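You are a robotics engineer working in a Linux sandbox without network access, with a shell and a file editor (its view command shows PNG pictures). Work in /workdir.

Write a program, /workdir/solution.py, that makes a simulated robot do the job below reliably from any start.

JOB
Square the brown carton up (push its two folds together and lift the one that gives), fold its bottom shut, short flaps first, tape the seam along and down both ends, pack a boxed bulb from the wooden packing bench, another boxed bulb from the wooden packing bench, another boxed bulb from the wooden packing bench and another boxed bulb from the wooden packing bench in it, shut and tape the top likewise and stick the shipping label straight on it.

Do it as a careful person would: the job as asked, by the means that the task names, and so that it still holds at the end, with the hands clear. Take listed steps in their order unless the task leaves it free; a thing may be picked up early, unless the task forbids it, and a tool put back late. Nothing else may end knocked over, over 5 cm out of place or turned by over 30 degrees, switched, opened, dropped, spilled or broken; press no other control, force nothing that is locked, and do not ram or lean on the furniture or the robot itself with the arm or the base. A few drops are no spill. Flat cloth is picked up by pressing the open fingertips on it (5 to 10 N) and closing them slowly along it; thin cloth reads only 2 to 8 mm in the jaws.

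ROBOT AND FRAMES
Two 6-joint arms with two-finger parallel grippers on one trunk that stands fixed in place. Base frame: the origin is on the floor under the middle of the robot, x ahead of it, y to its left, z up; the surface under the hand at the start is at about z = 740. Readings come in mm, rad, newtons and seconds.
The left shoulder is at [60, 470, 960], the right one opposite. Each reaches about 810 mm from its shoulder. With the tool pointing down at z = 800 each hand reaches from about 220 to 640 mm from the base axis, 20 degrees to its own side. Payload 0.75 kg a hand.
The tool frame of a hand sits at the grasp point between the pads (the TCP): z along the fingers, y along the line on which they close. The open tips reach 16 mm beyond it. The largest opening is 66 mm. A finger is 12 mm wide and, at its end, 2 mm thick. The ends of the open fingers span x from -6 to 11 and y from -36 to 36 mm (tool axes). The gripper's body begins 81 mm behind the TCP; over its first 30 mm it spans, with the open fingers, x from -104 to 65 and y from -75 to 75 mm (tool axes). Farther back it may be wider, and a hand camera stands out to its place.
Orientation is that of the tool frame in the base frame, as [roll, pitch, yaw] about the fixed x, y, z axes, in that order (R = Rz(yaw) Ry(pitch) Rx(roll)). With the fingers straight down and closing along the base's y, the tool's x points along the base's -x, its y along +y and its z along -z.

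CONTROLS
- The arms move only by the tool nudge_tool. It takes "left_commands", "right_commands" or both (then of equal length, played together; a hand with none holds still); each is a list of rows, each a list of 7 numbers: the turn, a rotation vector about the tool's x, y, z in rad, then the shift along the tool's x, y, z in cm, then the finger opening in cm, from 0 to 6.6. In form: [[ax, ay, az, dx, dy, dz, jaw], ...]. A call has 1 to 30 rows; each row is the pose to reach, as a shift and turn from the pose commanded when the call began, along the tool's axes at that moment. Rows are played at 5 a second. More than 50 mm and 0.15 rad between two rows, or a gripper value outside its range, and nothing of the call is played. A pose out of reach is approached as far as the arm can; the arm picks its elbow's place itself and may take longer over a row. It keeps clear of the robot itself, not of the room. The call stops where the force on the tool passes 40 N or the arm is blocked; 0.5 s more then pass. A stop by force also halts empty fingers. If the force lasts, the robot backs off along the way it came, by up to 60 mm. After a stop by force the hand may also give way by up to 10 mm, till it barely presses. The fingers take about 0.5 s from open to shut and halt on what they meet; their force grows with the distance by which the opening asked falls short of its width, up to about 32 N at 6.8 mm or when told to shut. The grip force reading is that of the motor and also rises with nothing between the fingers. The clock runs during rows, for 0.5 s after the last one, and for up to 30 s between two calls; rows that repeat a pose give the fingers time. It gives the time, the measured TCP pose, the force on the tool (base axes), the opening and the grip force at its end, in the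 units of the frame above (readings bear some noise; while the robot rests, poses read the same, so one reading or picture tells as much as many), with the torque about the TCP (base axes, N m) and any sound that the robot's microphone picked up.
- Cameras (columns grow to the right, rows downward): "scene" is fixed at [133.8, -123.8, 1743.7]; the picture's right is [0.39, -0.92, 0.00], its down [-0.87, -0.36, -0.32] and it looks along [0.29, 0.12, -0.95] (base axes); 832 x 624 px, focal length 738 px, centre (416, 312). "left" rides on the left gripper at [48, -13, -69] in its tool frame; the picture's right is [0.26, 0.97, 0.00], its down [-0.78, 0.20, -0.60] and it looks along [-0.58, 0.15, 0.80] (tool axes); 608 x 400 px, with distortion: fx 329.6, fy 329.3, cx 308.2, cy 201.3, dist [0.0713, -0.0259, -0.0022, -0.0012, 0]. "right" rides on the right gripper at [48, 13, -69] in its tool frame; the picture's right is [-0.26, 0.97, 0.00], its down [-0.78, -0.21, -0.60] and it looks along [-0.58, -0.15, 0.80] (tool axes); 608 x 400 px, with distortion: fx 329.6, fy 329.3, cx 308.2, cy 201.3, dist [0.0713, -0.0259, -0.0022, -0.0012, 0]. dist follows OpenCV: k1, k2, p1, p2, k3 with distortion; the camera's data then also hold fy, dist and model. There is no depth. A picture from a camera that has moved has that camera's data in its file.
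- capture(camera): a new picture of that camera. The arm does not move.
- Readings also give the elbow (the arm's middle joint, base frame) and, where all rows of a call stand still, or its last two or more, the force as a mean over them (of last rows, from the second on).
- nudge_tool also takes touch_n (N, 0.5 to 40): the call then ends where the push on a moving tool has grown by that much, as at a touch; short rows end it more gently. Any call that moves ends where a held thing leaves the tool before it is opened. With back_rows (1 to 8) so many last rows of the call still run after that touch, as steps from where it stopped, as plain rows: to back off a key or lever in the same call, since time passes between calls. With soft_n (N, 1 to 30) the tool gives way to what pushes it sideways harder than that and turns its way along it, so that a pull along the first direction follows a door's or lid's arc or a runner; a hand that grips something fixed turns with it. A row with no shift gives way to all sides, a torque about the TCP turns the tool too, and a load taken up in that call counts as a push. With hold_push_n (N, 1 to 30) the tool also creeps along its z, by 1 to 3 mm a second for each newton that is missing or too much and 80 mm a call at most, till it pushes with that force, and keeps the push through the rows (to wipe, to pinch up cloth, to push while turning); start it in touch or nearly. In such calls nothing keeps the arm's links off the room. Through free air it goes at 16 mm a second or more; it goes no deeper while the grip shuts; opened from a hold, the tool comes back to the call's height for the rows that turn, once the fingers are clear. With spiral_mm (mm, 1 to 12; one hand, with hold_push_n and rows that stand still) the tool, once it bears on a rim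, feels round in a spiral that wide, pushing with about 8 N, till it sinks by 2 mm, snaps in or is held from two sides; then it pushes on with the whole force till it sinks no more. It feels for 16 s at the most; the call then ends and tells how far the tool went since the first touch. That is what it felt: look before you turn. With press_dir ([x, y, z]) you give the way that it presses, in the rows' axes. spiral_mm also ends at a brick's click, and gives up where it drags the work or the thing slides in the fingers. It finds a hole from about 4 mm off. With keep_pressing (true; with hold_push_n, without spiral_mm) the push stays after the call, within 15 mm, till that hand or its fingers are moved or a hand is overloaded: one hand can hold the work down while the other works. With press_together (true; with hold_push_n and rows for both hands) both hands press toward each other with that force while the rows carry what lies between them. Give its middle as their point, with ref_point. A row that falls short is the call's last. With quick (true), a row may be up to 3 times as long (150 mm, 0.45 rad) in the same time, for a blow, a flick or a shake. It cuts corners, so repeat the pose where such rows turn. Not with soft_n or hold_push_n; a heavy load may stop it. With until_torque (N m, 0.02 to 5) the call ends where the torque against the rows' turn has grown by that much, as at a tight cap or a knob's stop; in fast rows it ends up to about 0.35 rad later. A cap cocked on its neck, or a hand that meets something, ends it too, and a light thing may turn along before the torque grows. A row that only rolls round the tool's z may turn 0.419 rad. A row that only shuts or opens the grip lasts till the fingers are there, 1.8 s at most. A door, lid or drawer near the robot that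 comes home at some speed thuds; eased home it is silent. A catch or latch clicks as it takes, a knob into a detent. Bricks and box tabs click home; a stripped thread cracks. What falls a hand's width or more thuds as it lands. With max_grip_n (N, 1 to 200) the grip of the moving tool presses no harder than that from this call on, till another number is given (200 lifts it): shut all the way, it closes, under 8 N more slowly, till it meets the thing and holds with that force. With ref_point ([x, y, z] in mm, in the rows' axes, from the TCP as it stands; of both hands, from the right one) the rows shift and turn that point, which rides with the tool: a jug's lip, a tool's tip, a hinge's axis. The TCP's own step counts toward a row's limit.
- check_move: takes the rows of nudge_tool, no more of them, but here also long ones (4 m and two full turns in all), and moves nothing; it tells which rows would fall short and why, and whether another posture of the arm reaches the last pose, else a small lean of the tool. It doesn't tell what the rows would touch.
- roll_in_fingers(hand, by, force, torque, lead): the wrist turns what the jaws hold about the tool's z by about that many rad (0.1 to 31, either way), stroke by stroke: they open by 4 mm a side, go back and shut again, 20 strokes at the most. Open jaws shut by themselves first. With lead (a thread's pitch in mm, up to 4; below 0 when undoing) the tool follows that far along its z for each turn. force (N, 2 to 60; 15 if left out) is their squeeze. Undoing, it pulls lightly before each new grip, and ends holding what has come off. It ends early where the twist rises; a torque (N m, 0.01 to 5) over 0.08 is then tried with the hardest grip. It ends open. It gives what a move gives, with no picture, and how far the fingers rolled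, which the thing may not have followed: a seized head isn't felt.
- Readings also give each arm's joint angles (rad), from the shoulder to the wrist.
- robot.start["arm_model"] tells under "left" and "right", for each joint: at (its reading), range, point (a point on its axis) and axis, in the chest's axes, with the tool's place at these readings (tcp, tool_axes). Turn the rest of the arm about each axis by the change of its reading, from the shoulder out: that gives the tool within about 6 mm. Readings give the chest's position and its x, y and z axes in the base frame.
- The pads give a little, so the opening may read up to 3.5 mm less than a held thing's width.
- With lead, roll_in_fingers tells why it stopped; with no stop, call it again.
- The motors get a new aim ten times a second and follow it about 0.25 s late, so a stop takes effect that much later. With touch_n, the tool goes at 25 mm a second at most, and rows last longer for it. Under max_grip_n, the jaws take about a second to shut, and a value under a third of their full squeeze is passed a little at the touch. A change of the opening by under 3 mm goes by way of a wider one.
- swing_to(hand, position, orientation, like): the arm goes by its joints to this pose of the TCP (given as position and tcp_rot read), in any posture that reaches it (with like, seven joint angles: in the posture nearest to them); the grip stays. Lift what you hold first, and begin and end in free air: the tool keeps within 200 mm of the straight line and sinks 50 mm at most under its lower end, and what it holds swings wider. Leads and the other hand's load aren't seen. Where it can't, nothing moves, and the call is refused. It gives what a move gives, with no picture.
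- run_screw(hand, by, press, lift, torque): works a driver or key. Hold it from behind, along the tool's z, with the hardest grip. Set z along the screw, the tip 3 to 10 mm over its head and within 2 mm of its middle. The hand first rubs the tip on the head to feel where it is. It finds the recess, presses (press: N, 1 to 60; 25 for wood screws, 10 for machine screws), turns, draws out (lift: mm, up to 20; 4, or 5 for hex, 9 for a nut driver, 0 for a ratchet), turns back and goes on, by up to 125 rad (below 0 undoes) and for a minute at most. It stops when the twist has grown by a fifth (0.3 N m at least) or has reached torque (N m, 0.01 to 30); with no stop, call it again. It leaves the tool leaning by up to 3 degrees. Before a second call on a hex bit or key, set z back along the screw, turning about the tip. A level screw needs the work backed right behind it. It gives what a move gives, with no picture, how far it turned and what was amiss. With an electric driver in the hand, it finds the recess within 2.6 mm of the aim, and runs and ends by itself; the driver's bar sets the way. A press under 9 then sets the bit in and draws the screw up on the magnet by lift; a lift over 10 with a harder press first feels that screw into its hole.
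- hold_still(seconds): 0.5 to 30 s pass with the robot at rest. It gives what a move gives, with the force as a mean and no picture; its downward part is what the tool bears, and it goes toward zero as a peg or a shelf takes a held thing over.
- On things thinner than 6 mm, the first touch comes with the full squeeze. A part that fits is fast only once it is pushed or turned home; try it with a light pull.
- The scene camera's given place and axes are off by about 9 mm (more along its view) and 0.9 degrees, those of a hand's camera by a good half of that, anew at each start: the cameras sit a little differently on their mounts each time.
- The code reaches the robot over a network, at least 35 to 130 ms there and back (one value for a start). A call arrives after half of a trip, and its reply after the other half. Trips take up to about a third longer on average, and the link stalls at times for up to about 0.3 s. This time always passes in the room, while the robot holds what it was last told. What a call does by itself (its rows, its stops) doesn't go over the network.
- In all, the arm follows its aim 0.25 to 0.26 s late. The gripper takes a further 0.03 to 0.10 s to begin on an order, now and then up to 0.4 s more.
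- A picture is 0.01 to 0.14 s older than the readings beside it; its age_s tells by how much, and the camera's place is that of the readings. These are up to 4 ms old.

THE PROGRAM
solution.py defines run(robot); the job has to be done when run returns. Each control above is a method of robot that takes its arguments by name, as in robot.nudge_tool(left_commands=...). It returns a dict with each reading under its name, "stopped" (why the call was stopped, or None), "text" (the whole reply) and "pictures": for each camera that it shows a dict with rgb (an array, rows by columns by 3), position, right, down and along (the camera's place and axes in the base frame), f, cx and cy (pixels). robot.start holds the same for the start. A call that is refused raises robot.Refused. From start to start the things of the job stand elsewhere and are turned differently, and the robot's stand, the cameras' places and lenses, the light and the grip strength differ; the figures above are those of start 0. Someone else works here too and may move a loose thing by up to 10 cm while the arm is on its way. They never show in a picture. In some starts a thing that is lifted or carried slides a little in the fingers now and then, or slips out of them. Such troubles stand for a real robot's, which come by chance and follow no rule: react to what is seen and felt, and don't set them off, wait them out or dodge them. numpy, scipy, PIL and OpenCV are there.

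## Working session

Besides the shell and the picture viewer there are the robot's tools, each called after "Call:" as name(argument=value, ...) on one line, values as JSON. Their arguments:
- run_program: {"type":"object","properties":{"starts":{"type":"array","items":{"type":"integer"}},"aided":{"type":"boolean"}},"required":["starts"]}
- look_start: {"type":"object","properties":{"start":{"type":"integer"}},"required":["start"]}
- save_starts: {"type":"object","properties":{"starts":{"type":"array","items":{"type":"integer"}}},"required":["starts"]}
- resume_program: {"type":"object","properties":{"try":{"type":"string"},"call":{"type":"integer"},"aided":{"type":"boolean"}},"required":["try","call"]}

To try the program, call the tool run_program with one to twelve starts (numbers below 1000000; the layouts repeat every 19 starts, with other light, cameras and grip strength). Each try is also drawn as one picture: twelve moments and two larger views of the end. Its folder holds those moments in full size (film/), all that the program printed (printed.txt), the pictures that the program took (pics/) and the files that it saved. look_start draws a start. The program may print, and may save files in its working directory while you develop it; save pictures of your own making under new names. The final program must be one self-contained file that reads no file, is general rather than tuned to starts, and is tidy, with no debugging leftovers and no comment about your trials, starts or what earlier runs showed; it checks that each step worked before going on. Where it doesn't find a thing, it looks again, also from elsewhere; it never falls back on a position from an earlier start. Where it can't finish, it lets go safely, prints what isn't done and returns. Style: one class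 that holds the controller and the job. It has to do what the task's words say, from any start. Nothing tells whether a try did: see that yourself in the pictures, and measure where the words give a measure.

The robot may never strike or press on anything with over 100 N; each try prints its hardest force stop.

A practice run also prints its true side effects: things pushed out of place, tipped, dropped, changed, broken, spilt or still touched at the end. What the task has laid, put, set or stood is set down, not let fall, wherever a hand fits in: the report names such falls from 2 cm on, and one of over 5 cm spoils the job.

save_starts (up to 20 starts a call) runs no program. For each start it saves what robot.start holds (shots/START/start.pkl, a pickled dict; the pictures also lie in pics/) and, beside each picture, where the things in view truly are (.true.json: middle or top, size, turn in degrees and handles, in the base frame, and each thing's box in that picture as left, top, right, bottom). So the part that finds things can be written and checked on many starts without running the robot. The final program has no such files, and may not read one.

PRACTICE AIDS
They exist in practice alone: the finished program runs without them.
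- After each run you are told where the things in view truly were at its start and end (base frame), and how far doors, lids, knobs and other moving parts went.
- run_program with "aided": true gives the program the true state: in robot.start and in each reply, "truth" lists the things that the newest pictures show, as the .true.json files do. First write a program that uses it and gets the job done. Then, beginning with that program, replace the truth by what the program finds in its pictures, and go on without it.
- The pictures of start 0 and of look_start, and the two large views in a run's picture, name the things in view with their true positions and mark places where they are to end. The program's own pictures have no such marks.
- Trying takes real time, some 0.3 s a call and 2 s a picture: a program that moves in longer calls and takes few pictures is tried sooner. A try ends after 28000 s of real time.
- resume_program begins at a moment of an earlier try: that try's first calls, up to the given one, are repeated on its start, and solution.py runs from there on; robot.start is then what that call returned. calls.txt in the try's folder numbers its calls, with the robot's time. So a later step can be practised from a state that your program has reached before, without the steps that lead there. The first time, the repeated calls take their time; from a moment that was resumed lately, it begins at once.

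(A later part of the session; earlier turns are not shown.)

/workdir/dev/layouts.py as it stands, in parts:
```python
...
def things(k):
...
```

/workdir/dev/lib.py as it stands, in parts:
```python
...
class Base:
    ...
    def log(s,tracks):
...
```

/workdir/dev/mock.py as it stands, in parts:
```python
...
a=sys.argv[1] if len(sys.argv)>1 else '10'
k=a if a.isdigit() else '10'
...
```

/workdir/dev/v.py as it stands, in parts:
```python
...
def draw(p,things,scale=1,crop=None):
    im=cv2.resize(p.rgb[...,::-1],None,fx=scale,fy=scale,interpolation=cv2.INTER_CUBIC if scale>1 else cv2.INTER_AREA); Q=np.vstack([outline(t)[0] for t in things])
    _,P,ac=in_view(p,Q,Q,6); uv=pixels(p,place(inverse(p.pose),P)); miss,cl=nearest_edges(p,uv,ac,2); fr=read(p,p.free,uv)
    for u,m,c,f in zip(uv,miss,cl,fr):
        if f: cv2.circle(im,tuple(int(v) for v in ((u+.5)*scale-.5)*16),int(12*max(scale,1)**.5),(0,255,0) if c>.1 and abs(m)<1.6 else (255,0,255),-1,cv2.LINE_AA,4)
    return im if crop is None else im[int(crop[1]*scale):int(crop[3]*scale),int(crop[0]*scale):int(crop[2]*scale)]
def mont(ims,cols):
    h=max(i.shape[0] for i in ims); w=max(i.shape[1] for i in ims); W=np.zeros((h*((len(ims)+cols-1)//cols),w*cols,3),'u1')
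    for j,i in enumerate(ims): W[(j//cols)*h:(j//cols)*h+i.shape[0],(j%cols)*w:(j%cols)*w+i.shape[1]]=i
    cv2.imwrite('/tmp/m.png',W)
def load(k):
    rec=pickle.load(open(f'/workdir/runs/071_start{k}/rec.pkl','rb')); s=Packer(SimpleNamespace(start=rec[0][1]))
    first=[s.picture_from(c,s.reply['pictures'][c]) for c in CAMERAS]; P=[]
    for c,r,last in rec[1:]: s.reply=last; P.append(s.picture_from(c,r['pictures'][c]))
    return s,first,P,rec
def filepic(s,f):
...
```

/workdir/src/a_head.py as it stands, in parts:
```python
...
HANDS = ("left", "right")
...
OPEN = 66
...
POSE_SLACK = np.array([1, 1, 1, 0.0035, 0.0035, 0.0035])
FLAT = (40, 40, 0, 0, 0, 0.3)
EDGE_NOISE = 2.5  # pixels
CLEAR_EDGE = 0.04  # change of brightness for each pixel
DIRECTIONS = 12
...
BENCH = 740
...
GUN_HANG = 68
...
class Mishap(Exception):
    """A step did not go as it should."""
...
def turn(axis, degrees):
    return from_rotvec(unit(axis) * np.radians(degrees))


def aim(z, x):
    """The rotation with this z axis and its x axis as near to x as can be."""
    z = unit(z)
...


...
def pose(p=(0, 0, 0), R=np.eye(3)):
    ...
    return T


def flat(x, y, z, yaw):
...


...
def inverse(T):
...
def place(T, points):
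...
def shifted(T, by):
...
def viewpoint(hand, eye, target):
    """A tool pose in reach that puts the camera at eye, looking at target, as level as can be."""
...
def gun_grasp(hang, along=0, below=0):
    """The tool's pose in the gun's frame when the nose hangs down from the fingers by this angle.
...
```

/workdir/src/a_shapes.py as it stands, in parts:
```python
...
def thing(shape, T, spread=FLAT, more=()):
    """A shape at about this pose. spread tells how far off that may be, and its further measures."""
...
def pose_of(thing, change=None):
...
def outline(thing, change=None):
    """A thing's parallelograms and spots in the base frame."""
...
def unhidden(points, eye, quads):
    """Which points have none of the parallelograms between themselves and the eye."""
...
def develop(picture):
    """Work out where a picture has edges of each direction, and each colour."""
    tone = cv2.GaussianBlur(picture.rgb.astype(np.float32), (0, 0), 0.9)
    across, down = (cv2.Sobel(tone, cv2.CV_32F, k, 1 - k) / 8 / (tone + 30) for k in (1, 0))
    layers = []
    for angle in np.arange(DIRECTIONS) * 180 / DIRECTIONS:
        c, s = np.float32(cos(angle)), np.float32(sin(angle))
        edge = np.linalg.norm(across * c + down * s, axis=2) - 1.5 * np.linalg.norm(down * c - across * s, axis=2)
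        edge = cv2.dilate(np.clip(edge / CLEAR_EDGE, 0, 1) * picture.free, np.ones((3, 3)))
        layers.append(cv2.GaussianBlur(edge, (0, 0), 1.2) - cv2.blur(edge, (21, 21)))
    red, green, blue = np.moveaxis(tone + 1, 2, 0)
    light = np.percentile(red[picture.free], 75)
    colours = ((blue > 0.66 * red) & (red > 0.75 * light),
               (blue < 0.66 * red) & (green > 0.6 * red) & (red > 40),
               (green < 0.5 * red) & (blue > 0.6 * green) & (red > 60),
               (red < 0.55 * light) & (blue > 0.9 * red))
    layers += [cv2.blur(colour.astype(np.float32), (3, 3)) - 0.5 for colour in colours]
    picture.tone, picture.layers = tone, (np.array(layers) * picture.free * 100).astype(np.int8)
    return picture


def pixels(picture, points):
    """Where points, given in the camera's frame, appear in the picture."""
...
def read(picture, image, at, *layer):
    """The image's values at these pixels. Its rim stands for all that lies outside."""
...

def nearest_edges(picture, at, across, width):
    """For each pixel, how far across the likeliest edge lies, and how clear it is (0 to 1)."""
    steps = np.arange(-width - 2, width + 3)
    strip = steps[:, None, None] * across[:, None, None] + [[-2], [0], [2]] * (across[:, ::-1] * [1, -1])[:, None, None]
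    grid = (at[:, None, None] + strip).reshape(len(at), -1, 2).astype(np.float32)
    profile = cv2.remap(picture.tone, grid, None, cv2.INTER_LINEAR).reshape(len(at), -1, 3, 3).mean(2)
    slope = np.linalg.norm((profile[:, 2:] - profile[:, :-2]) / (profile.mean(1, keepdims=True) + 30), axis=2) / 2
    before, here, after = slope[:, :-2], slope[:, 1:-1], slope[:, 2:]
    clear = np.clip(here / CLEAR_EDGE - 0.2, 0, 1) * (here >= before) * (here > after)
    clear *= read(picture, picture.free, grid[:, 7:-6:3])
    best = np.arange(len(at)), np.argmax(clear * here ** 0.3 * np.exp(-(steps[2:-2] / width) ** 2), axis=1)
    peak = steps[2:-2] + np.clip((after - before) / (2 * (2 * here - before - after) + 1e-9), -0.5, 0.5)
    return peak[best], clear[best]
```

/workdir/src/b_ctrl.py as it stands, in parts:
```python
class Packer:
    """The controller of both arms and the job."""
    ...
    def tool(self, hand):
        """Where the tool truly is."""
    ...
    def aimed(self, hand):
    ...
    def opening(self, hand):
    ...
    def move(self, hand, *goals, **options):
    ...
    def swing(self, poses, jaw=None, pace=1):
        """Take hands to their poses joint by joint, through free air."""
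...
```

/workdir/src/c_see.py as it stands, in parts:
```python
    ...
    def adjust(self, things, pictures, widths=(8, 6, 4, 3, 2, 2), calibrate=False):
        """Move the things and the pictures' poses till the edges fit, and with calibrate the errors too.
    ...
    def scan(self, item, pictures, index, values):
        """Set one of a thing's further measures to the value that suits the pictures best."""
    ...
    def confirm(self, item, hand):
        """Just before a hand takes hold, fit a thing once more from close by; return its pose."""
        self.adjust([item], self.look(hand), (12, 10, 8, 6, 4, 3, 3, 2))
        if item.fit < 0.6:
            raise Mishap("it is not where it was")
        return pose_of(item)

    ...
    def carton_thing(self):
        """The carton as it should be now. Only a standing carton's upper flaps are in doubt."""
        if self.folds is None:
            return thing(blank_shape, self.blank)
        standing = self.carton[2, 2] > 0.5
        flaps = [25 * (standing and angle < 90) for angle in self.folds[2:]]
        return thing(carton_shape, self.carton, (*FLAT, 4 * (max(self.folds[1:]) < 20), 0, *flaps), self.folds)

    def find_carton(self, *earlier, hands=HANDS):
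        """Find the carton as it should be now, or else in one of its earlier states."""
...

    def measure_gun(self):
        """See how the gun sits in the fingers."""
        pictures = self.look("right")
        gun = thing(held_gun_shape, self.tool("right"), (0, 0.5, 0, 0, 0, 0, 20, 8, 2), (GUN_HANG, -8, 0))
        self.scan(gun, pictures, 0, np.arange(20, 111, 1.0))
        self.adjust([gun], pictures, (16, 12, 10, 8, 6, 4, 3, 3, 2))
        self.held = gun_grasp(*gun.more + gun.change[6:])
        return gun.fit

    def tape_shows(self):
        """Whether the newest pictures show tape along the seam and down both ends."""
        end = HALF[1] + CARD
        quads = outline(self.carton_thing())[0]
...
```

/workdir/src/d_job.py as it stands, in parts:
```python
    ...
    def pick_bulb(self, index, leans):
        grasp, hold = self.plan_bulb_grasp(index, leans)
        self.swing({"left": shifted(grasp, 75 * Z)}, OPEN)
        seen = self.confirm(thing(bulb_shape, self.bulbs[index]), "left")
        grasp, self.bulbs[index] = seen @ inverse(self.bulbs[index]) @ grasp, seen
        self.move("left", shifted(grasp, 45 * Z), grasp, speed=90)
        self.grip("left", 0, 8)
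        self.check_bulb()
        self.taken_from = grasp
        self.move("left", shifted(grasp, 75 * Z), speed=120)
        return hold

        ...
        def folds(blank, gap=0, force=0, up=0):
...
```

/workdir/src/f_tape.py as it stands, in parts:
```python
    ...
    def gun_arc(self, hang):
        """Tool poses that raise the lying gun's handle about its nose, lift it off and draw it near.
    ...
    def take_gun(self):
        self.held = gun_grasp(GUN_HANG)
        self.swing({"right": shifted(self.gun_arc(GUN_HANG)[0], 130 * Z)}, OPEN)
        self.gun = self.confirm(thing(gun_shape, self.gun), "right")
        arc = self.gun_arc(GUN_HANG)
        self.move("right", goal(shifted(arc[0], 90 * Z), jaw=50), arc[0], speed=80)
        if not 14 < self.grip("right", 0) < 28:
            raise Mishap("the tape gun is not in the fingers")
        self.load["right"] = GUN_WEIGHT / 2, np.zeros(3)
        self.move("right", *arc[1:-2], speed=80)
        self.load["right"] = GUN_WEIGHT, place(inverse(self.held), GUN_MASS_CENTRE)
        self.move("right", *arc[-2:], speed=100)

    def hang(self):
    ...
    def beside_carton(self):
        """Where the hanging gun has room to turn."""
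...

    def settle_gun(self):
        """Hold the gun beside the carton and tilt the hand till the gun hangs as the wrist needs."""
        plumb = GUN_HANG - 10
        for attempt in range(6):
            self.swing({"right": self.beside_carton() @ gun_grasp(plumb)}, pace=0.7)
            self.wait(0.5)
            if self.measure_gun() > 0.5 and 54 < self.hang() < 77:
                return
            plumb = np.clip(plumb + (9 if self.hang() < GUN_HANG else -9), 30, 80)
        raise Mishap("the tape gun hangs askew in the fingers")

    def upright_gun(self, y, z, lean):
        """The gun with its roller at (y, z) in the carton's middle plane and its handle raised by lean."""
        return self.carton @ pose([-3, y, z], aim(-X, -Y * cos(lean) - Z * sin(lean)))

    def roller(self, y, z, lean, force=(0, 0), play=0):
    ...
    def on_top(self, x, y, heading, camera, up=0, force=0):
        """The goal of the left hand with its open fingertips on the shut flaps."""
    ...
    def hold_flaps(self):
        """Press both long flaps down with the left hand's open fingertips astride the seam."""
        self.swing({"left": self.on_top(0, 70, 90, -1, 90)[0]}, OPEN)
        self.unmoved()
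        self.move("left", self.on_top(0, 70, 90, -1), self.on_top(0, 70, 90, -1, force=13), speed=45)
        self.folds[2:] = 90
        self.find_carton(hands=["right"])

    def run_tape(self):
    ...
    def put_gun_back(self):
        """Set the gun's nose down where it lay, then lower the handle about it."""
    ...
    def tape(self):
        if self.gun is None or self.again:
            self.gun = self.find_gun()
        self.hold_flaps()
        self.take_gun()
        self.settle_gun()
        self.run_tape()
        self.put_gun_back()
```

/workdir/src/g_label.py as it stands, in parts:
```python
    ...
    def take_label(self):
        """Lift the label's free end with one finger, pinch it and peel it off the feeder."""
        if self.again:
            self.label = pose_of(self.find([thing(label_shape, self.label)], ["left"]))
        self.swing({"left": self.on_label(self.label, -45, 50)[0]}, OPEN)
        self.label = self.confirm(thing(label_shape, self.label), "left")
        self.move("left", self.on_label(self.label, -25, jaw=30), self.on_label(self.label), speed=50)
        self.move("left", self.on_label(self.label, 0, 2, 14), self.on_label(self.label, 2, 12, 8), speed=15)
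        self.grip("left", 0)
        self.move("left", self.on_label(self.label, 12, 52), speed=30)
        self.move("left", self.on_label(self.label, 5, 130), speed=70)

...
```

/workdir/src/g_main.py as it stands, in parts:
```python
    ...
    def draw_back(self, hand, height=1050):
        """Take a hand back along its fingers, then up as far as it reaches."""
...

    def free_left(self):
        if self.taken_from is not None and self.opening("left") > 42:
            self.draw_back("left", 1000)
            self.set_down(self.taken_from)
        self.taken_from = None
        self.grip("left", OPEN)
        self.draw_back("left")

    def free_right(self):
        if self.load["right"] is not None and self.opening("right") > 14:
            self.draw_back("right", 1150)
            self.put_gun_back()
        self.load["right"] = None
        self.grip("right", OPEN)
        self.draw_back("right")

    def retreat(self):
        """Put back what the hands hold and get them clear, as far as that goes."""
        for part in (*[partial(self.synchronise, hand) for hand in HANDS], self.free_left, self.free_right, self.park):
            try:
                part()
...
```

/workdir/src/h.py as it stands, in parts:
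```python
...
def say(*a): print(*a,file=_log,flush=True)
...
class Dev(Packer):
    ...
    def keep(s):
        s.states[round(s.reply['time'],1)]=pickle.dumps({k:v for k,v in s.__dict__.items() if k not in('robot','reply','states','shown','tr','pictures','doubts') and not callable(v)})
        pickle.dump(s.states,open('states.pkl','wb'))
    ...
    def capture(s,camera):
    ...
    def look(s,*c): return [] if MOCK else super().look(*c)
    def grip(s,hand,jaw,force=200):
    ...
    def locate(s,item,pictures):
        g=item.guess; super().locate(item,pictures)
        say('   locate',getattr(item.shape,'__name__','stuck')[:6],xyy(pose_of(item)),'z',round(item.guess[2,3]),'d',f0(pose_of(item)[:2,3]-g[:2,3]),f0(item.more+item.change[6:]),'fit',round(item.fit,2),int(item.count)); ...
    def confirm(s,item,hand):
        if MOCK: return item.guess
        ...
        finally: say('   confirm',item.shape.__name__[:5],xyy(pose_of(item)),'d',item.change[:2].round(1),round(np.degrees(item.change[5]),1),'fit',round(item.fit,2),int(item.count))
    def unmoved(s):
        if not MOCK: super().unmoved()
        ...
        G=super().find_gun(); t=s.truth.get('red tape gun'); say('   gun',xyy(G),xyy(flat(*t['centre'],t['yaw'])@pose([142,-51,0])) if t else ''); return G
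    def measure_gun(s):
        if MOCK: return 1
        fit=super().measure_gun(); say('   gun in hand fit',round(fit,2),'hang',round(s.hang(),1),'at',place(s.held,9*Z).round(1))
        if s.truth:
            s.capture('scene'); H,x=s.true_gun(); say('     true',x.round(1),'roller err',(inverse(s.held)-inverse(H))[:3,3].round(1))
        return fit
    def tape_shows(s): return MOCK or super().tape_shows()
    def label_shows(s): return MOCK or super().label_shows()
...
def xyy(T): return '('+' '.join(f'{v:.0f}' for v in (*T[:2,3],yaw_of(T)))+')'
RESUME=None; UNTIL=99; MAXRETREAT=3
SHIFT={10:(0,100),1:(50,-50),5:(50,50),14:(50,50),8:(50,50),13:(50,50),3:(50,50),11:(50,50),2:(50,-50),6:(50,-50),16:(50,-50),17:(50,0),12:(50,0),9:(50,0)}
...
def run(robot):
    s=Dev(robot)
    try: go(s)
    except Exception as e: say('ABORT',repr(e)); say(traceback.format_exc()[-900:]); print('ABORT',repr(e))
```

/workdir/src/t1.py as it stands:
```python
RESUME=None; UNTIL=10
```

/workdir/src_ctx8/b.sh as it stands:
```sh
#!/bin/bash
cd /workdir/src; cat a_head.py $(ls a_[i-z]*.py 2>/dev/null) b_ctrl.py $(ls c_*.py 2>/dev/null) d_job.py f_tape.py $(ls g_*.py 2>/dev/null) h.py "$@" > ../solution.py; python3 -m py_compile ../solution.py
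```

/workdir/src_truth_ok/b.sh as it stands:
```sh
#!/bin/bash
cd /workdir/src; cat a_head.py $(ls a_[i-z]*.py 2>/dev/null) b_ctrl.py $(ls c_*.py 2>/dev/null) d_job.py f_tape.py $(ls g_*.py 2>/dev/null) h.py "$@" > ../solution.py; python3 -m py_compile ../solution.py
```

```bash
cd /workdir; python3 - <<'E'
import cv2,numpy as np
d='runs/072_start10/pics/'
r=lambda f:cv2.imread(d+f)[-400:,-608:]
cv2.imwrite('/tmp/m.png',cv2.resize(np.vstack([np.hstack([r('274_right.png'),r('294_right.png'),r('275_scene.png')]),np.hstack([r('264_right.png'),r('252_right.png'),r('259_right.png')])]),None,fx=.85,fy=.85,interpolation=cv2.INTER_AREA))
E
```

```text
(no output)
```

View /tmp/m.png

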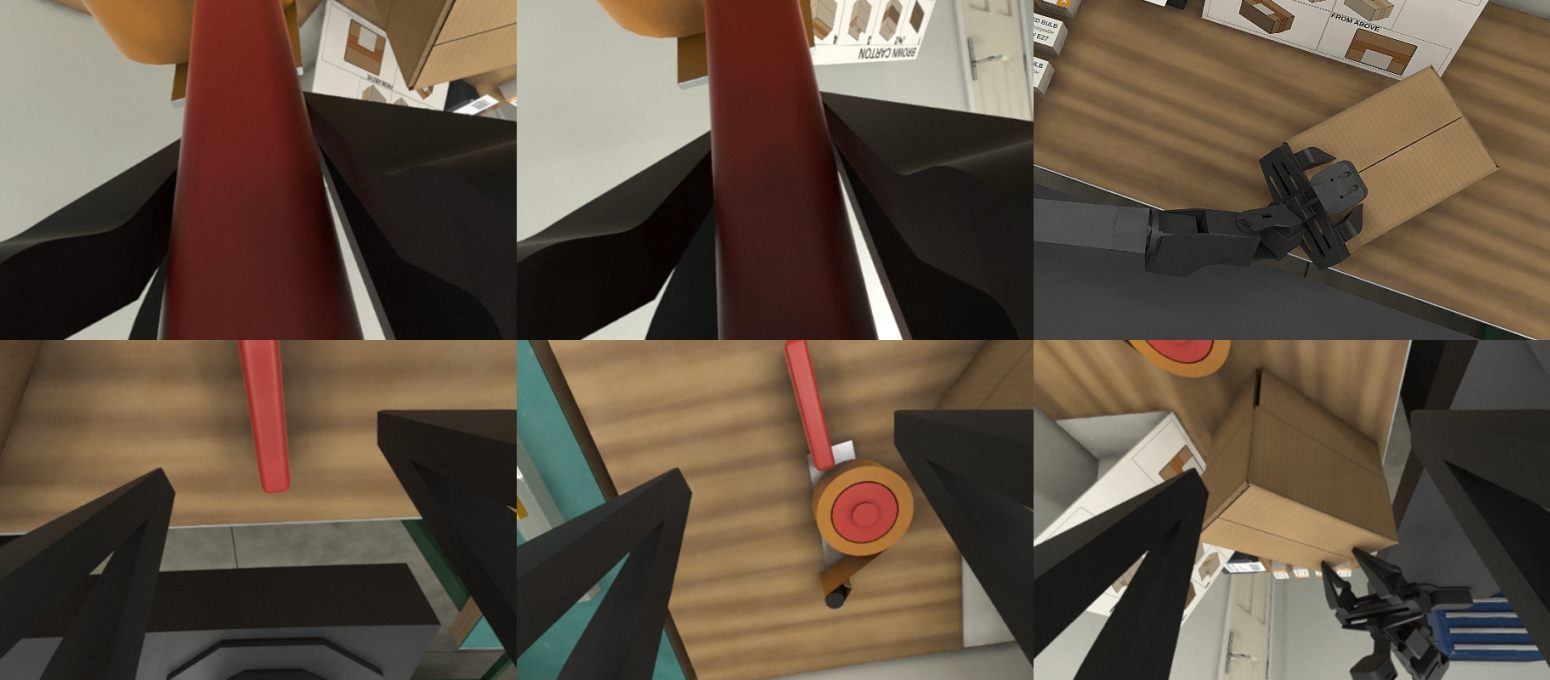

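```bash
cd /workdir/src; python3 - <<'E'
import re
def sub(f,a,b,n=1):
    s=open(f).read(); assert a in s,(f,a); open(f,'w').write(s.replace(a,b) if n==0 else s.replace(a,b,n))
f='c_see.py'
s=open(f).read(); a=s.index('    def measure_gun('); b=s.index('    def tape_shows(')
s=s[:a]+'''    def measure_gun(self):
        """See with the left camera how the gun sits in the right hand's fingers; tell if that worked."""
        pictures = self.look("left")
        gun = thing(held_gun_shape, self.tool("right"), (2, 2, 2, 0, 0, 0, 20, 10, 2), (GUN_HANG, -8, 1))
        for index, values in ((0, np.arange(20, 111)), (1, np.arange(-50, 41, 2)), (0, np.arange(20, 111))):
            self.scan(gun, pictures, index, values)
        self.adjust([gun], pictures)
        if gun.fit > 0.55:
            self.held = gun_grasp(*gun.more + gun.change[6:])
        return gun.fit > 0.55

'''+s[b:]
open(f,'w').write(s)
sub(f,'''        self.adjust([item], self.look(hand), (12, 10, 8, 6, 4, 3, 3, 2))
        if item.fit < 0.6:
''','''        picture, = self.look(hand)
        self.adjust([item], [picture], (12, 10, 8, 6, 4, 3, 3, 2))
        if item.fit < 0.55 or colour_share(picture, item) < 0.75:
''')
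sub(f,'4 * (max(self.folds[1:]) < 20)','4 * (self.folds[1] < 90 and min(self.folds[2:]) < 90)')
sub('a_shapes.py','''def nearest_edges(''','''def colour_share(picture, item):
    """What share of a thing's spots has the right colour in the picture."""
    quads, colours = outline(item)
    colours = colours[unhidden(colours[:, :3], picture.pose[:3, 3], quads)]
    at = pixels(picture, place(inverse(picture.pose), colours[:, :3]))
    matches = read(picture, picture.layers, at, colours[:, 3].astype(int)) > 0
    return matches.sum() / max(read(picture, picture.free, at).sum(), 1)


def nearest_edges(''')
sub('a_head.py','FLAT = (40, 40, 0, 0, 0, 0.3)\n','FLAT = (40, 40, 0, 0, 0, 0.3)\nKNOWN = (4, 4, 0, 0, 0, 0.06)\n')
sub('d_job.py','thing(bulb_shape, self.bulbs[index])','thing(bulb_shape, self.bulbs[index], KNOWN)')
sub('g_label.py','self.confirm(thing(label_shape, self.label)','self.confirm(thing(label_shape, self.label, KNOWN)')
f='f_tape.py'
sub(f,'self.gun = self.confirm(thing(gun_shape, self.gun), "right")','self.gun = self.confirm(thing(gun_shape, self.gun, np.divide(KNOWN, 3)), "right")')
s=open(f).read(); a=s.index('    def settle_gun('); b=s.index('    def upright_gun(')
s=s[:a]+'''    def settle_gun(self):
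        """Show the gun to the left camera and tilt the hand till the gun hangs as the wrist needs."""
        shown = pose([410, -500, BENCH + 215], aim(turn(Z, -25) @ -X, -Z))
        plumb = GUN_HANG - 10
        for attempt in range(6):
            eye = np.array([230, -170, 1130]) + attempt % 2 * np.array([-20, -20, 40])
            self.swing({"right": shown @ gun_grasp(plumb)}, pace=0.7)
            self.swing({"left": viewpoint("left", eye, place(shown, [-130, 50, 0]))}, OPEN)
            if self.measure_gun():
                if 54 < self.hang() < 77:
                    return self.swing({"right": self.beside_carton() @ self.held}, pace=0.7)
                plumb = np.clip(plumb + (9 if self.hang() < GUN_HANG else -9), 30, 80)
        raise Mishap("the tape gun hangs askew in the fingers")

'''+s[b:]
open(f,'w').write(s)
sub(f,'''        self.folds[2:] = 90
        self.find_carton(hands=["right"])
''','''        if self.tool("left")[2, 3] > self.aimed("left")[2, 3] + 12:
            raise Mishap("the flaps do not shut")
        self.folds[2:] = 90
''')
sub(f,'''        self.hold_flaps()
        self.take_gun()
        self.settle_gun()
''','''        self.take_gun()
        self.settle_gun()
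        self.hold_flaps()
''')
sub('g_main.py','''        if self.load["right"] is not None and self.opening("right") > 14:
            self.draw_back("right", 1150)
            self.put_gun_back()
        self.load["right"] = None
        self.grip("right", OPEN)
        self.draw_back("right")

    def retreat(self):
        """Put back what the hands hold and get them clear, as far as that goes."""
        for part in (*[partial(self.synchronise, hand) for hand in HANDS], self.free_left, self.free_right, self.park):
''','''        self.load[hand] = self.taken_from = None
        self.grip(hand, OPEN)
        self.draw_back(hand)

    def retreat(self):
        """Put back what the hands hold and get them clear, as far as that goes."""
        for part in (partial(self.synchronise, "left"), self.return_bulb, partial(self.let_go, "left"),
                     partial(self.synchronise, "right"), self.return_gun, partial(self.let_go, "right"), self.park):
''')
sub('g_main.py','''    def free_left(self):''','''    def return_bulb(self):''')
sub('g_main.py','''        self.taken_from = None
        self.grip("left", OPEN)
        self.draw_back("left")

    def free_right(self):
''','''
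    def return_gun(self):
        if self.load["right"] is not None and self.opening("right") > 14:
            self.draw_back("right", 1150)
            self.put_gun_back()

    def let_go(self, hand):
''')
sub('h.py',"say('   gun in hand fit',round(fit,2),","say('   gun in hand',fit,round(s._fit,2),")
sub('h.py',"    def unmoved(s):","    def adjust(s,things,*a,**k): super().adjust(things,*a,**k); s._fit=things[0].fit; s._pic=a[0][0]\n    def unmoved(s):")
sub('h.py',"'fit',round(item.fit,2),int(item.count))\n    def adjust","'fit',round(item.fit,2),int(item.count),'tint',round(colour_share(s._pic,item),2))\n    def adjust")
sub('h.py',"and not callable(v)})","and not callable(v) and k[0]!='_'})")
sub('h.py',"s.capture('scene'); H,x","s.capture('left'); H,x")
E
cat > /workdir/dev/call.sh <<'E'
#!/bin/bash
# call.sh NNN_startK step -> call number at which that step begins
cd /workdir/runs/$1; t=$(grep -E "^== $2 " log.txt | tail -1 | awk '{print $NF}'); awk -v t=$t '$2<=t+0.05{n=$0} END{print n}' calls.txt
E
chmod +x ../dev/call.sh; ../dev/call.sh 072_start10 10; echo "RESUME='072_start10'; UNTIL=10" > t1.py; ./b.sh t1.py;  python3 ../dev/mock.py 10 | grep -v "^==" | cut -c1-200 | head -40
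cat > /tmp/w1.py <<'E'
exec(open('/workdir/dev/v.py').read())
def state(run,t=1e9):
    S=pickle.load(open(f'/workdir/runs/{run}/states.pkl','rb')); s=Packer(SimpleNamespace(start=pickle.load(open(f'/workdir/shots/10/start.pkl','rb'))))
    s.__dict__.update(pickle.loads(S[max(k for k in S if k<=t)])); return s
def pic(s,run,n): return develop(filepic(s,glob.glob(f'/workdir/runs/{run}/pics/{n:03d}_*.png')[0]))
E
python3 - <<'E'
exec(open('/tmp/w1.py').read())
R='072_start10'; s=state(R); ims=[]
print([os.path.basename(f)[:3] for f in sorted(glob.glob(f'/workdir/runs/{R}/pics/*left.png'))])
p=pic(s,R,252); g=thing(gun_shape,flat(567,-485,769,6)); s.adjust([g],[p]); G=pose_of(g); print(xyy(G),g.fit); ims.append(draw(p,[g]))
for d in ([0,0,0],[30,0,0],[-30,0,0],[0,25,0],[0,-15,0]):
    p=pic(s,R,264); g=thing(gun_shape,shifted(G,d),np.divide(KNOWN,3)); s.adjust([g],[p],(12,10,8,6,4,3,3,2)); print(d,g.change,g.fit,colour_share(p,g))
    if not any(d): ims.append(draw(p,[g]))
mont(ims,2)
E
```

```text
200 461.2 s hold_still
  ! hold_flaps:1248 left carton 0
  ! run_tape:1272 left carton 8
mock done 141 calls 432 s
['000', '008', '012', '016', '020', '023', '027', '031', '036', '079', '091', '095', '099', '114', '129', '142', '171', '185', '203', '219', '234', '247', '317', '346']
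[ 566.6 -484.9    5.6] 0.918918918918919
[0, 0, 0] [ 0.  -0.1  0.   0.   0.   0. ] 0.6666666666666666 1.0
[30, 0, 0] [-0.   0.1  0.   0.   0.  -0. ] 0.6842105263157895 1.0
[-30, 0, 0] [-0.1 -0.1  0.   0.   0.   0. ] 0.6176470588235294 0.8
[0, 25, 0] [ 0.1 -0.   0.   0.   0.   0. ] 0.42857142857142855 0.0
[0, -15, 0] [ 0.1 -0.4  0.   0.   0.   0. ] 0.5121951219512195 0.0
```

View /tmp/m.png

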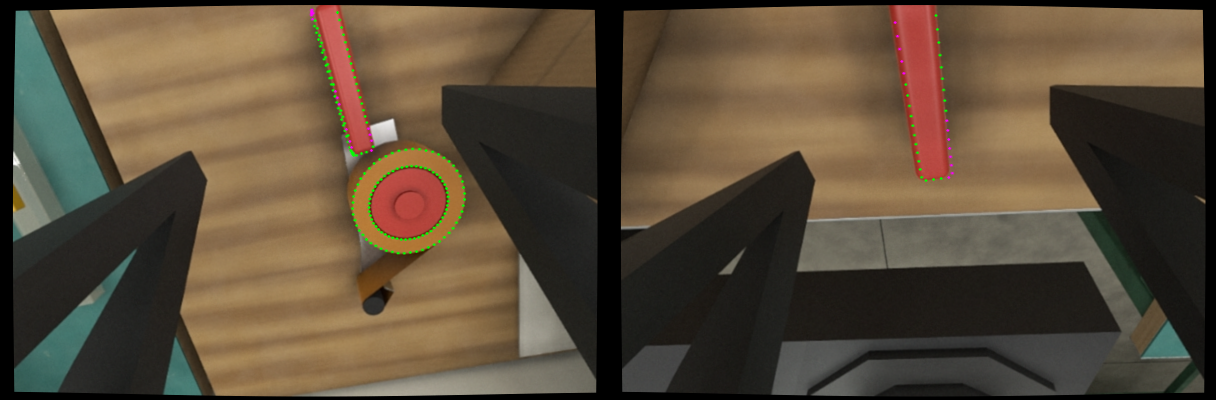

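```bash
cd /workdir/src; python3 - <<'E'
def sub(f,a,b,n=1):
    s=open(f).read(); assert a in s,(f,a); open(f,'w').write(s.replace(a,b) if n==0 else s.replace(a,b,n))
f='f_tape.py'
sub(f,'''shifted(self.gun_arc(GUN_HANG)[0], 130 * Z)}, OPEN)''','''shifted(self.gun_arc(GUN_HANG)[0] @ pose(R=turn(Y, 25)), 130 * Z)}, OPEN)''')
sub(f,'''        self.swing({"left": self.on_top(0, 70, 90, -1, 90)[0]}, OPEN)
''','''        self.swing({"left": self.on_top(0, 70, 90, -1, 150)[0]}, OPEN)
''')
sub(f,'''        self.move("left", self.on_top(0, 70, 90, -1), self.on_top(0, 70, 90, -1, force=13), speed=45)
''','''        self.move("left", self.on_top(0, 70, 90, -1, 70), speed=120)
        self.move("left", self.on_top(0, 70, 90, -1), self.on_top(0, 70, 90, -1, force=13), speed=45)
''')
E
echo "RESUME='072_start10'; UNTIL=99" > t1.py; ./b.sh t1.py;  python3 ../dev/mock.py 10 | grep -v "^==" | cut -c1-200 | head -40; sed -n '196,201p' ../runs/072_start10/calls.txt
```

```text
  ! run_tape:1273 left carton 8
  ! carry:1067 right joints [ 0.44  0.07  1.47  0.96  0.27 -0.72] [0.81 0.74 2.34 2.81 1.39 1.89]
  ! spread_flaps:1164 hands 29
  ! carry:1068 left plat 7
  ! carry:1069 left plat 3
  ! run_tape:1273 left carton 6
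  ! take_label:1322 left feeder 3
  ! take_label:1323 left feeder -6
  ! press:1340 hands 23
  ! press:1341 hands 26
  ! stick_label:1349 hands 33
mock done 339 calls 1000 s
196 446.8 s hold_still
197 450.1 s nudge_tool
198 456.8 s nudge_tool
199 460.0 s nudge_tool
200 461.2 s hold_still
201 461.3 s capture
```

Call:
resume_program(try="072_start10", call=200, aided=true)

```text
start 10: the program ran to its end; ended at 583 s after 60 calls; force stops 0; side effects: none; picture: runs/073_start10/film.png
truly, at the start (base frame, mm): brown carton middle [390.0, -40.0, 742.0], turned -90.0 degrees; boxed bulb middle [467.0, 173.0, 764.0], turned 148.0 degrees; brown carton inside top [340.0, -40.0, 823.0], turned -90.0 degrees; boxed bulb middle [309.0, 265.0, 764.0], turned -4.0 degrees; boxed bulb middle [435.0, 264.0, 764.0], turned 5.0 degrees; boxed bulb middle [303.0, 170.0, 764.0], turned 3.0 degrees; shipping label middle [575.0, 215.0, 815.0], turned -90.0 degrees; brown carton left bottom flap middle [298.0, 0.0, 748.0], turned to 0.0 degrees (shut 90.0, open 0.0); brown carton front bottom flap middle [294.0, -40.0, 742.0], turned to 0.0 degrees (shut 90.0, open 0.0); label feeder middle [601.0, 215.0, 777.0], turned -90.0 degrees; brown carton left wall middle [390.0, 0.0, 748.0], turned to 2.0 degrees (shut 90.0, open 0.0); brown carton back bottom flap middle [294.0, -200.0, 751.0], turned to 0.0 degrees (shut 90.0, open 0.0); brown carton back wall middle [390.0, -200.0, 751.0], turned to 178.0 degrees (shut 90.0, open 0.0); brown carton left top flap middle [482.0, 0.0, 748.0], turned to 0.0 degrees (shut 90.0, open 0.0); brown carton front top flap middle [486.0, -40.0, 742.0], turned to 0.0 degrees (shut 90.0, open 0.0); brown carton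 back top flap middle [486.0, -200.0, 751.0], turned to 0.0 degrees (shut 90.0, open 0.0)
truly, at the end (base frame, mm): brown carton middle [309.0, -272.0, 876.0], turned -44.0 degrees; boxed bulb middle [275.0, 385.0, 764.0], turned 91.0 degrees; brown carton inside top [365.0, -213.0, 926.0], turned -44.0 degrees; boxed bulb middle [348.0, 377.0, 764.0], turned -90.0 degrees; boxed bulb middle [421.0, 381.0, 764.0], turned -89.0 degrees; boxed bulb middle [496.0, 383.0, 764.0], turned 91.0 degrees; shipping label middle [575.0, 215.0, 815.0], turned -90.0 degrees; red tape gun middle [424.0, -448.0, 769.0], turned 5.0 degrees; brown carton right wall middle [453.0, -297.0, 876.0], turned to 89.9 degrees (shut 90.0, open 0.0); brown carton right bottom flap middle [424.0, -269.0, 930.0], turned to 87.2 degrees (shut 90.0, open 0.0); brown carton front bottom flap middle [330.0, -249.0, 958.0], turned to 50.4 degrees (shut 90.0, open 0.0); brown carton right top flap middle [453.0, -297.0, 784.0], turned to 0.1 degrees (shut 90.0, open 0.0); brown carton front top flap middle [309.0, -271.0, 780.0], turned to 1.2 degrees (shut 90.0, open 0.0); brown carton left bottom flap middle [307.0, -156.0, 930.0], turned to 87.2 degrees (shut 90.0, open 0.0); brown carton left wall middle [277.0, -128.0, 876.0], turned to 89.9 degrees (shut 90.0, open 0.0); brown carton back bottom flap middle [400.0, -176.0, 958.0], turned to 50.4 degrees (shut 90.0, open 0.0)
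truly, parts that move: brown carton left bottom flap turns from 90 (shut) to 0 (open) degrees: 0 at the start, 0 to 96.3 on the way, 87.2 at the end; brown carton front bottom flap turns from 90 (shut) to 0 (open) degrees: 0 at the start, 0 to 90.3 on the way, 50.4 at the end; brown carton left wall turns from 90 (shut) to 0 (open) degrees: 2 at the start, 2 to 132.5 on the way, 89.9 at the end; brown carton back bottom flap turns from 90 (shut) to 0 (open) degrees: 0 at the start, 0 to 90.3 on the way, 50.4 at the end; brown carton back wall turns from 90 (shut) to 0 (open) degrees: 178 at the start, 47.5 to 178 on the way, 90.1 at the end; brown carton left top flap turns from 90 (shut) to 0 (open) degrees: 0 at the start, 0 to 0 on the way, -0 at the end; brown carton front top flap turns from 90 (shut) to 0 (open) degrees: 0 at the start, -1.3 to 7 on the way, 1.2 at the end; brown carton back top flap turns from 90 (shut) to 0 (open) degrees: 0 at the start, -1.9 to 4.2 on the way, -0 at the end
Trying to tape the bottom: it is not where it was
Trying to tape the bottom: it is not where it was
Trying to tape the bottom: it is not where it was
ABORT SystemError('too many retreats')
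```

```bash
cd /workdir; cat $(ls -d runs/*/ | tail -1)log.txt | cut -c1-200
```

```text
resume 461.2 461.2
== 10 tape the bottom 461.2
   T: bbf=51 carton[301 17 876]y-91t90 fbf=51 ftf=2 label[575 215 815]y-90t0 lbf=88 ltf=0 lw=90 rbf=88
   hover likeliest:1615 98 [0 0] far 98 [0 0]
   T: bbf=50 carton[309 -272 876]y-44t90 fbf=50 ftf=1 lbf=87 rbf=87
   locate carton (363 -211 46) z 876 d [3 4] [0 0 48 49 90 87] fit 0.83 1333
   locate carton (275 -64 13) z 876 d [-104 -78] [-2 0 17 26 81 76] fit 0.37 1394
   T: btf=0
   gun (566 -485 6) (570 -486 5)
   T: rtf=0
   confirm gun_s (567 -485 6) d [ 0.1 -0.4] -0.0 fit 0.82 51 tint 0.7
RETREAT <run_path>.Mishap: it is not where it was ['tape:1302', 'take_gun:1196', 'confirm:1607', 'confirm:788']
   locate carton (362 -211 46) z 876 d [-1 0] [0 0 48 49 50 86] fit 0.79 1410
   locate carton (362 -211 46) z 876 d [0 0] [0 0 48 49 86 86] fit 0.83 1342
   gun (567 -485 6) (570 -486 5)
   confirm gun_s (567 -485 6) d [-0.1 -0.3] -0.0 fit 0.78 51 tint 0.7
RETREAT <run_path>.Mishap: it is not where it was ['tape:1302', 'take_gun:1196', 'confirm:1607', 'confirm:788']
   locate carton (362 -211 46) z 876 d [0 0] [0 0 49 49 86 87] fit 0.84 1333
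   locate carton (362 -211 46) z 876 d [0 0] [0 0 48 49 51 86] fit 0.8 1406
   gun (567 -485 6) (570 -486 5)
   confirm gun_s (567 -485 6) d [ 0.1 -0.3] 0.0 fit 0.82 51 tint 0.7
RETREAT <run_path>.Mishap: it is not where it was ['tape:1302', 'take_gun:1196', 'confirm:1607', 'confirm:788']
ABORT SystemError('too many retreats')
    try: return super().confirm(item,hand)
                ~~~~~~~~~~~~~~~^^^^^^^^^^^
  File "solution.py", line 788, in confirm
    raise Mishap("it is not where it was")
<run_path>.Mishap: it is not where it was

During handling of the above exception, another exception occurred:

Traceback (most recent call last):
  File "solution.py", line 1657, in run
    try: go(s)
         ~~^^^
  File "solution.py", line 1654, in go
    def go(s): s.run()
               ~~~~~^^
  File "solution.py", line 1646, in run
    if not s.attempt(what,step): return say('FAILED',what)
           ~~~~~~~~~^^^^^^^^^^^
  File "solution.py", line 1478, in attempt
    self.retreat()
    ~~~~~~~~~~~~^^
  File "solution.py", line 1632, in retreat
    if s.retreats>MAXRETREAT: raise SystemError('too many retreats')
                              ^^^^^^^^^^^^^^^^^^^^^^^^^^^^^^^^^^^^^^
SystemError: too many retreats
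```

```bash
cd /workdir; ls runs/073_start10/pics | grep png | head -12 | tr '\n' ' '; python3 - <<'E'
exec(open('/tmp/w1.py').read())
R='073_start10'; s=state(R); ims=[]
L=[int(os.path.basename(f)[:3]) for f in sorted(glob.glob(f'/workdir/runs/{R}/pics/*right.png'))]; print(L)
p=pic(s,R,L[2]); g=thing(gun_shape,flat(567,-485,769,6),np.divide(KNOWN,3)); s.adjust([g],[p],(12,10,8,6,4,3,3,2)); print(g.fit,colour_share(p,g))
c=outline(g)[1]; at=pixels(p,place(inverse(p.pose),c[:,:3])); print(np.c_[at,read(p,p.free,at),read(p,p.tone,at)].round())
mont([draw(p,[g])],1)
E
```

```text
243_scene.png 251_left.png 252_right.png 253_scene.png 256_right.png 260_right.png 272_left.png 273_right.png 274_scene.png 277_right.png 281_right.png 293_left.png [252, 256, 260, 273, 277, 281, 294, 298, 302]
0.8235294117647058 0.7
[[ 299.  -45.    0.    0.    0.    0.]
 [ 259.  -36.    0.    0.    0.    0.]
 [ 220.  -28.    0.    0.    0.    0.]
 [ 293.  -93.    0.    0.    0.    0.]
 [ 252.  -83.    0.    0.    0.    0.]
 [ 212.  -74.    0.    0.    0.    0.]
 [ 287. -144.    0.    0.    0.    0.]
 [ 244. -133.    0.    0.    0.    0.]
 [ 204. -122.    0.    0.    0.    0.]
 [ 349.  260.    1.  173.   67.   59.]
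 [ 346.  241.    1.  173.   69.   63.]
 [ 344.  222.    1.  176.   71.   64.]
 [ 342.  202.    1.  176.   69.   63.]
 [ 339.  182.    1.  187.   81.   74.]
 [ 337.  161.    1.  193.   92.   86.]
 [ 334.  140.    1.  197.  101.   95.]
 [ 332.  118.    1.  193.   96.   91.]
 [ 329.   96.    1.  193.   96.   90.]
 [ 327.   73.    1.  190.   89.   83.]]
```

View /tmp/m.png

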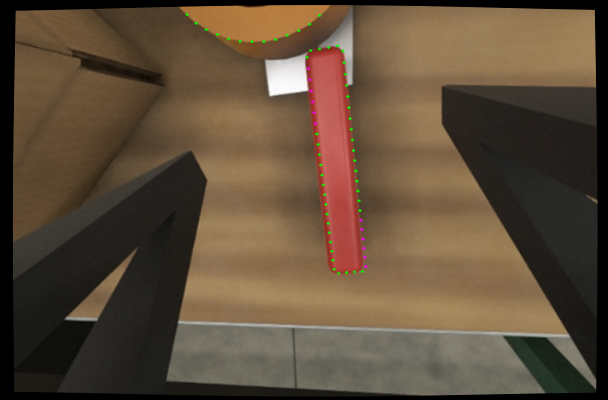

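```bash
cd /workdir/src; sed -i 's/(green < 0.5 \* red) & (blue > 0.6 \* green)/(green < 0.62 * red) \& (blue > 0.7 * green)/' a_shapes.py; grep -n "0.62" a_shapes.py; sed -i "s/say(traceback.format_exc()\[-900:\]);/say('' if isinstance(e,SystemError) else traceback.format_exc()[-900:]);/; s/MAXRETREAT=3/MAXRETREAT=1/" h.py; ./b.sh t1.py
```

```text
138:               (green < 0.62 * red) & (blue > 0.7 * green) & (red > 60),
```

Call:
resume_program(try="072_start10", call=200, aided=true)

```text
start 10: the program ran to its end; ended at 654 s after 70 calls; force stops 0; side effects: none; picture: runs/074_start10/film.png
truly, at the start (base frame, mm): brown carton middle [390.0, -40.0, 742.0], turned -90.0 degrees; boxed bulb middle [467.0, 173.0, 764.0], turned 148.0 degrees; brown carton inside top [340.0, -40.0, 823.0], turned -90.0 degrees; boxed bulb middle [309.0, 265.0, 764.0], turned -4.0 degrees; boxed bulb middle [435.0, 264.0, 764.0], turned 5.0 degrees; boxed bulb middle [303.0, 170.0, 764.0], turned 3.0 degrees; shipping label middle [575.0, 215.0, 815.0], turned -90.0 degrees; brown carton left bottom flap middle [298.0, 0.0, 748.0], turned to 0.0 degrees (shut 90.0, open 0.0); brown carton front bottom flap middle [294.0, -40.0, 742.0], turned to 0.0 degrees (shut 90.0, open 0.0); label feeder middle [601.0, 215.0, 777.0], turned -90.0 degrees; brown carton left wall middle [390.0, 0.0, 748.0], turned to 2.0 degrees (shut 90.0, open 0.0); brown carton back bottom flap middle [294.0, -200.0, 751.0], turned to 0.0 degrees (shut 90.0, open 0.0); brown carton back wall middle [390.0, -200.0, 751.0], turned to 178.0 degrees (shut 90.0, open 0.0); brown carton left top flap middle [482.0, 0.0, 748.0], turned to 0.0 degrees (shut 90.0, open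 0.0); brown carton front top flap middle [486.0, -40.0, 742.0], turned to 0.0 degrees (shut 90.0, open 0.0); brown carton back top flap middle [486.0, -200.0, 751.0], turned to 0.0 degrees (shut 90.0, open 0.0)
truly, at the end (base frame, mm): brown carton middle [314.0, -277.0, 876.0], turned -43.0 degrees; boxed bulb middle [275.0, 385.0, 764.0], turned 91.0 degrees; brown carton inside top [370.0, -217.0, 926.0], turned -43.0 degrees; boxed bulb middle [348.0, 377.0, 764.0], turned -90.0 degrees; boxed bulb middle [421.0, 381.0, 764.0], turned -89.0 degrees; boxed bulb middle [496.0, 383.0, 764.0], turned 91.0 degrees; shipping label middle [575.0, 215.0, 815.0], turned -90.0 degrees; brown carton left bottom flap middle [310.0, -162.0, 928.0], turned to 90.0 degrees (shut 90.0, open 0.0); brown carton left wall middle [280.0, -135.0, 876.0], turned to 89.9 degrees (shut 90.0, open 0.0); brown carton right bottom flap middle [430.0, -272.0, 928.0], turned to 90.0 degrees (shut 90.0, open 0.0); brown carton front bottom flap middle [342.0, -247.0, 932.0], turned to 90.2 degrees (shut 90.0, open 0.0); brown carton back bottom flap middle [398.0, -187.0, 932.0], turned to 90.3 degrees (shut 90.0, open 0.0); brown carton right wall middle [460.0, -299.0, 876.0], turned to 89.9 degrees (shut 90.0, open 0.0); red tape gun middle [408.0, -442.0, 769.0], turned 11.0 degrees; brown carton back wall middle [425.0, -157.0, 876.0], turned to 90.1 degrees (shut 90.0, open 0.0); brown carton left top flap middle [280.0, -135.0, 784.0], turned to -0.0 degrees (shut 90.0, open 0.0)
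truly, parts that move: brown carton left bottom flap turns from 90 (shut) to 0 (open) degrees: 0 at the start, 0 to 90 on the way, 90 at the end; brown carton front bottom flap turns from 90 (shut) to 0 (open) degrees: 0 at the start, 0 to 90.3 on the way, 90.2 at the end; brown carton left wall turns from 90 (shut) to 0 (open) degrees: 2 at the start, 2 to 90 on the way, 89.9 at the end; brown carton back bottom flap turns from 90 (shut) to 0 (open) degrees: 0 at the start, 0 to 90.3 on the way, 90.3 at the end; brown carton back wall turns from 90 (shut) to 0 (open) degrees: 178 at the start, 90.1 to 178 on the way, 90.1 at the end; brown carton left top flap turns from 90 (shut) to 0 (open) degrees: 0 at the start, 0 to 0 on the way, -0 at the end; brown carton front top flap turns from 90 (shut) to 0 (open) degrees: 0 at the start, 0 to 1.4 on the way, 1.3 at the end; brown carton back top flap turns from 90 (shut) to 0 (open) degrees: 0 at the start, -0.3 to 0 on the way, -0.3 at the end
Trying to tape the bottom: the pictures show that it did not work
ABORT SystemError('too many retreats')
```

```bash
cd /workdir; cat $(ls -d runs/*/ | tail -1)log.txt | cut -c1-200
```

```text
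resume 461.2 461.2
== 10 tape the bottom 461.2
   T: bbf=51 carton[301 17 876]y-91t90 fbf=51 label[575 215 815]y-90t0 lbf=88 ltf=0 lw=90 rbf=88 rtf=0
   hover likeliest:1615 97 [0 0] far 97 [0 0]
   T: bbf=50 carton[308 -272 876]y-44t90 fbf=50 lbf=87 rbf=87
   T: ftf=1
   locate carton (362 -211 46) z 876 d [2 4] [0 0 48 49 90 88] fit 0.82 1332
   locate carton (309 -71 -5) z 876 d [-70 -85] [0 0 -6 41 83 85] fit 0.38 1304
   T: btf=0
   gun (566 -487 4) (570 -486 5)
   confirm gun_s (566 -487 4) d [-0.  -0.1] 0.0 fit 0.98 50 tint 1.0
   grip right 23.5
   gun in hand True 0.59 hang 71.0 at [-232.4   34.   -12.6]
     true [  68.4    0.    -0.  -228.2   33.9  -10.2] roller err [-5.9 -0.1 16.3]
   hover likeliest:1615 44 [0 0] far 44 [0 0]
   >> heard: snap
   T: bbf=90 carton[314 -277 876]y-43t90 fbf=90 lbf=90 rbf=90
   locate carton (366 -214 48) z 876 d [4 -3] [0 0 90 90 90 90] fit 0.72 1253
   locate carton (366 -214 48) z 876 d [4 -3] [0 0 80 81 93 93] fit 0.74 1360
RETREAT <run_path>.Mishap: the pictures show that it did not work []
ABORT SystemError('too many retreats')
```

```bash
cd /workdir; ls runs/074_start10/pics | grep png | tr '\n' ' '; cat >> /tmp/w1.py <<'E'
def nums(R,c): return [int(os.path.basename(f)[:3]) for f in sorted(glob.glob(f'/workdir/runs/{R}/pics/*{c}.png'))]
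E
python3 - <<'E'
exec(open('/tmp/w1.py').read())
R='074_start10'; s=state(R); L=nums(R,'left'); print(L)
s.carton=flat(366,-214,876,48); s.folds=np.array([0,0,90,90,90,90.]); P=[pic(s,R,L[-1]+k) for k in range(3)]
c=s.locate(s.carton_thing(),P); s.pictures=P; print(c.fit,s.tape_shows())
p=pic(s,R,L[1]); T=pose([410,-500,955],aim(turn(Z,-25)@-X,-Z))@gun_grasp(58)
g=thing(held_gun_shape,T,(2,2,2,0,0,0,20,10,2),(68.4,-1.8,2.5))
mont([draw(p,[g],1.5,(100,0,608,400)),draw(P[0],[c],1.5,(50,0,558,400))],2)
E
```

```text
244_scene.png 252_left.png 253_right.png 254_scene.png 257_right.png 261_right.png 270_left.png 271_left.png 275_scene.png 313_left.png 314_right.png 315_scene.png [252, 270, 271, 313]
0.6956077630234934 False
```

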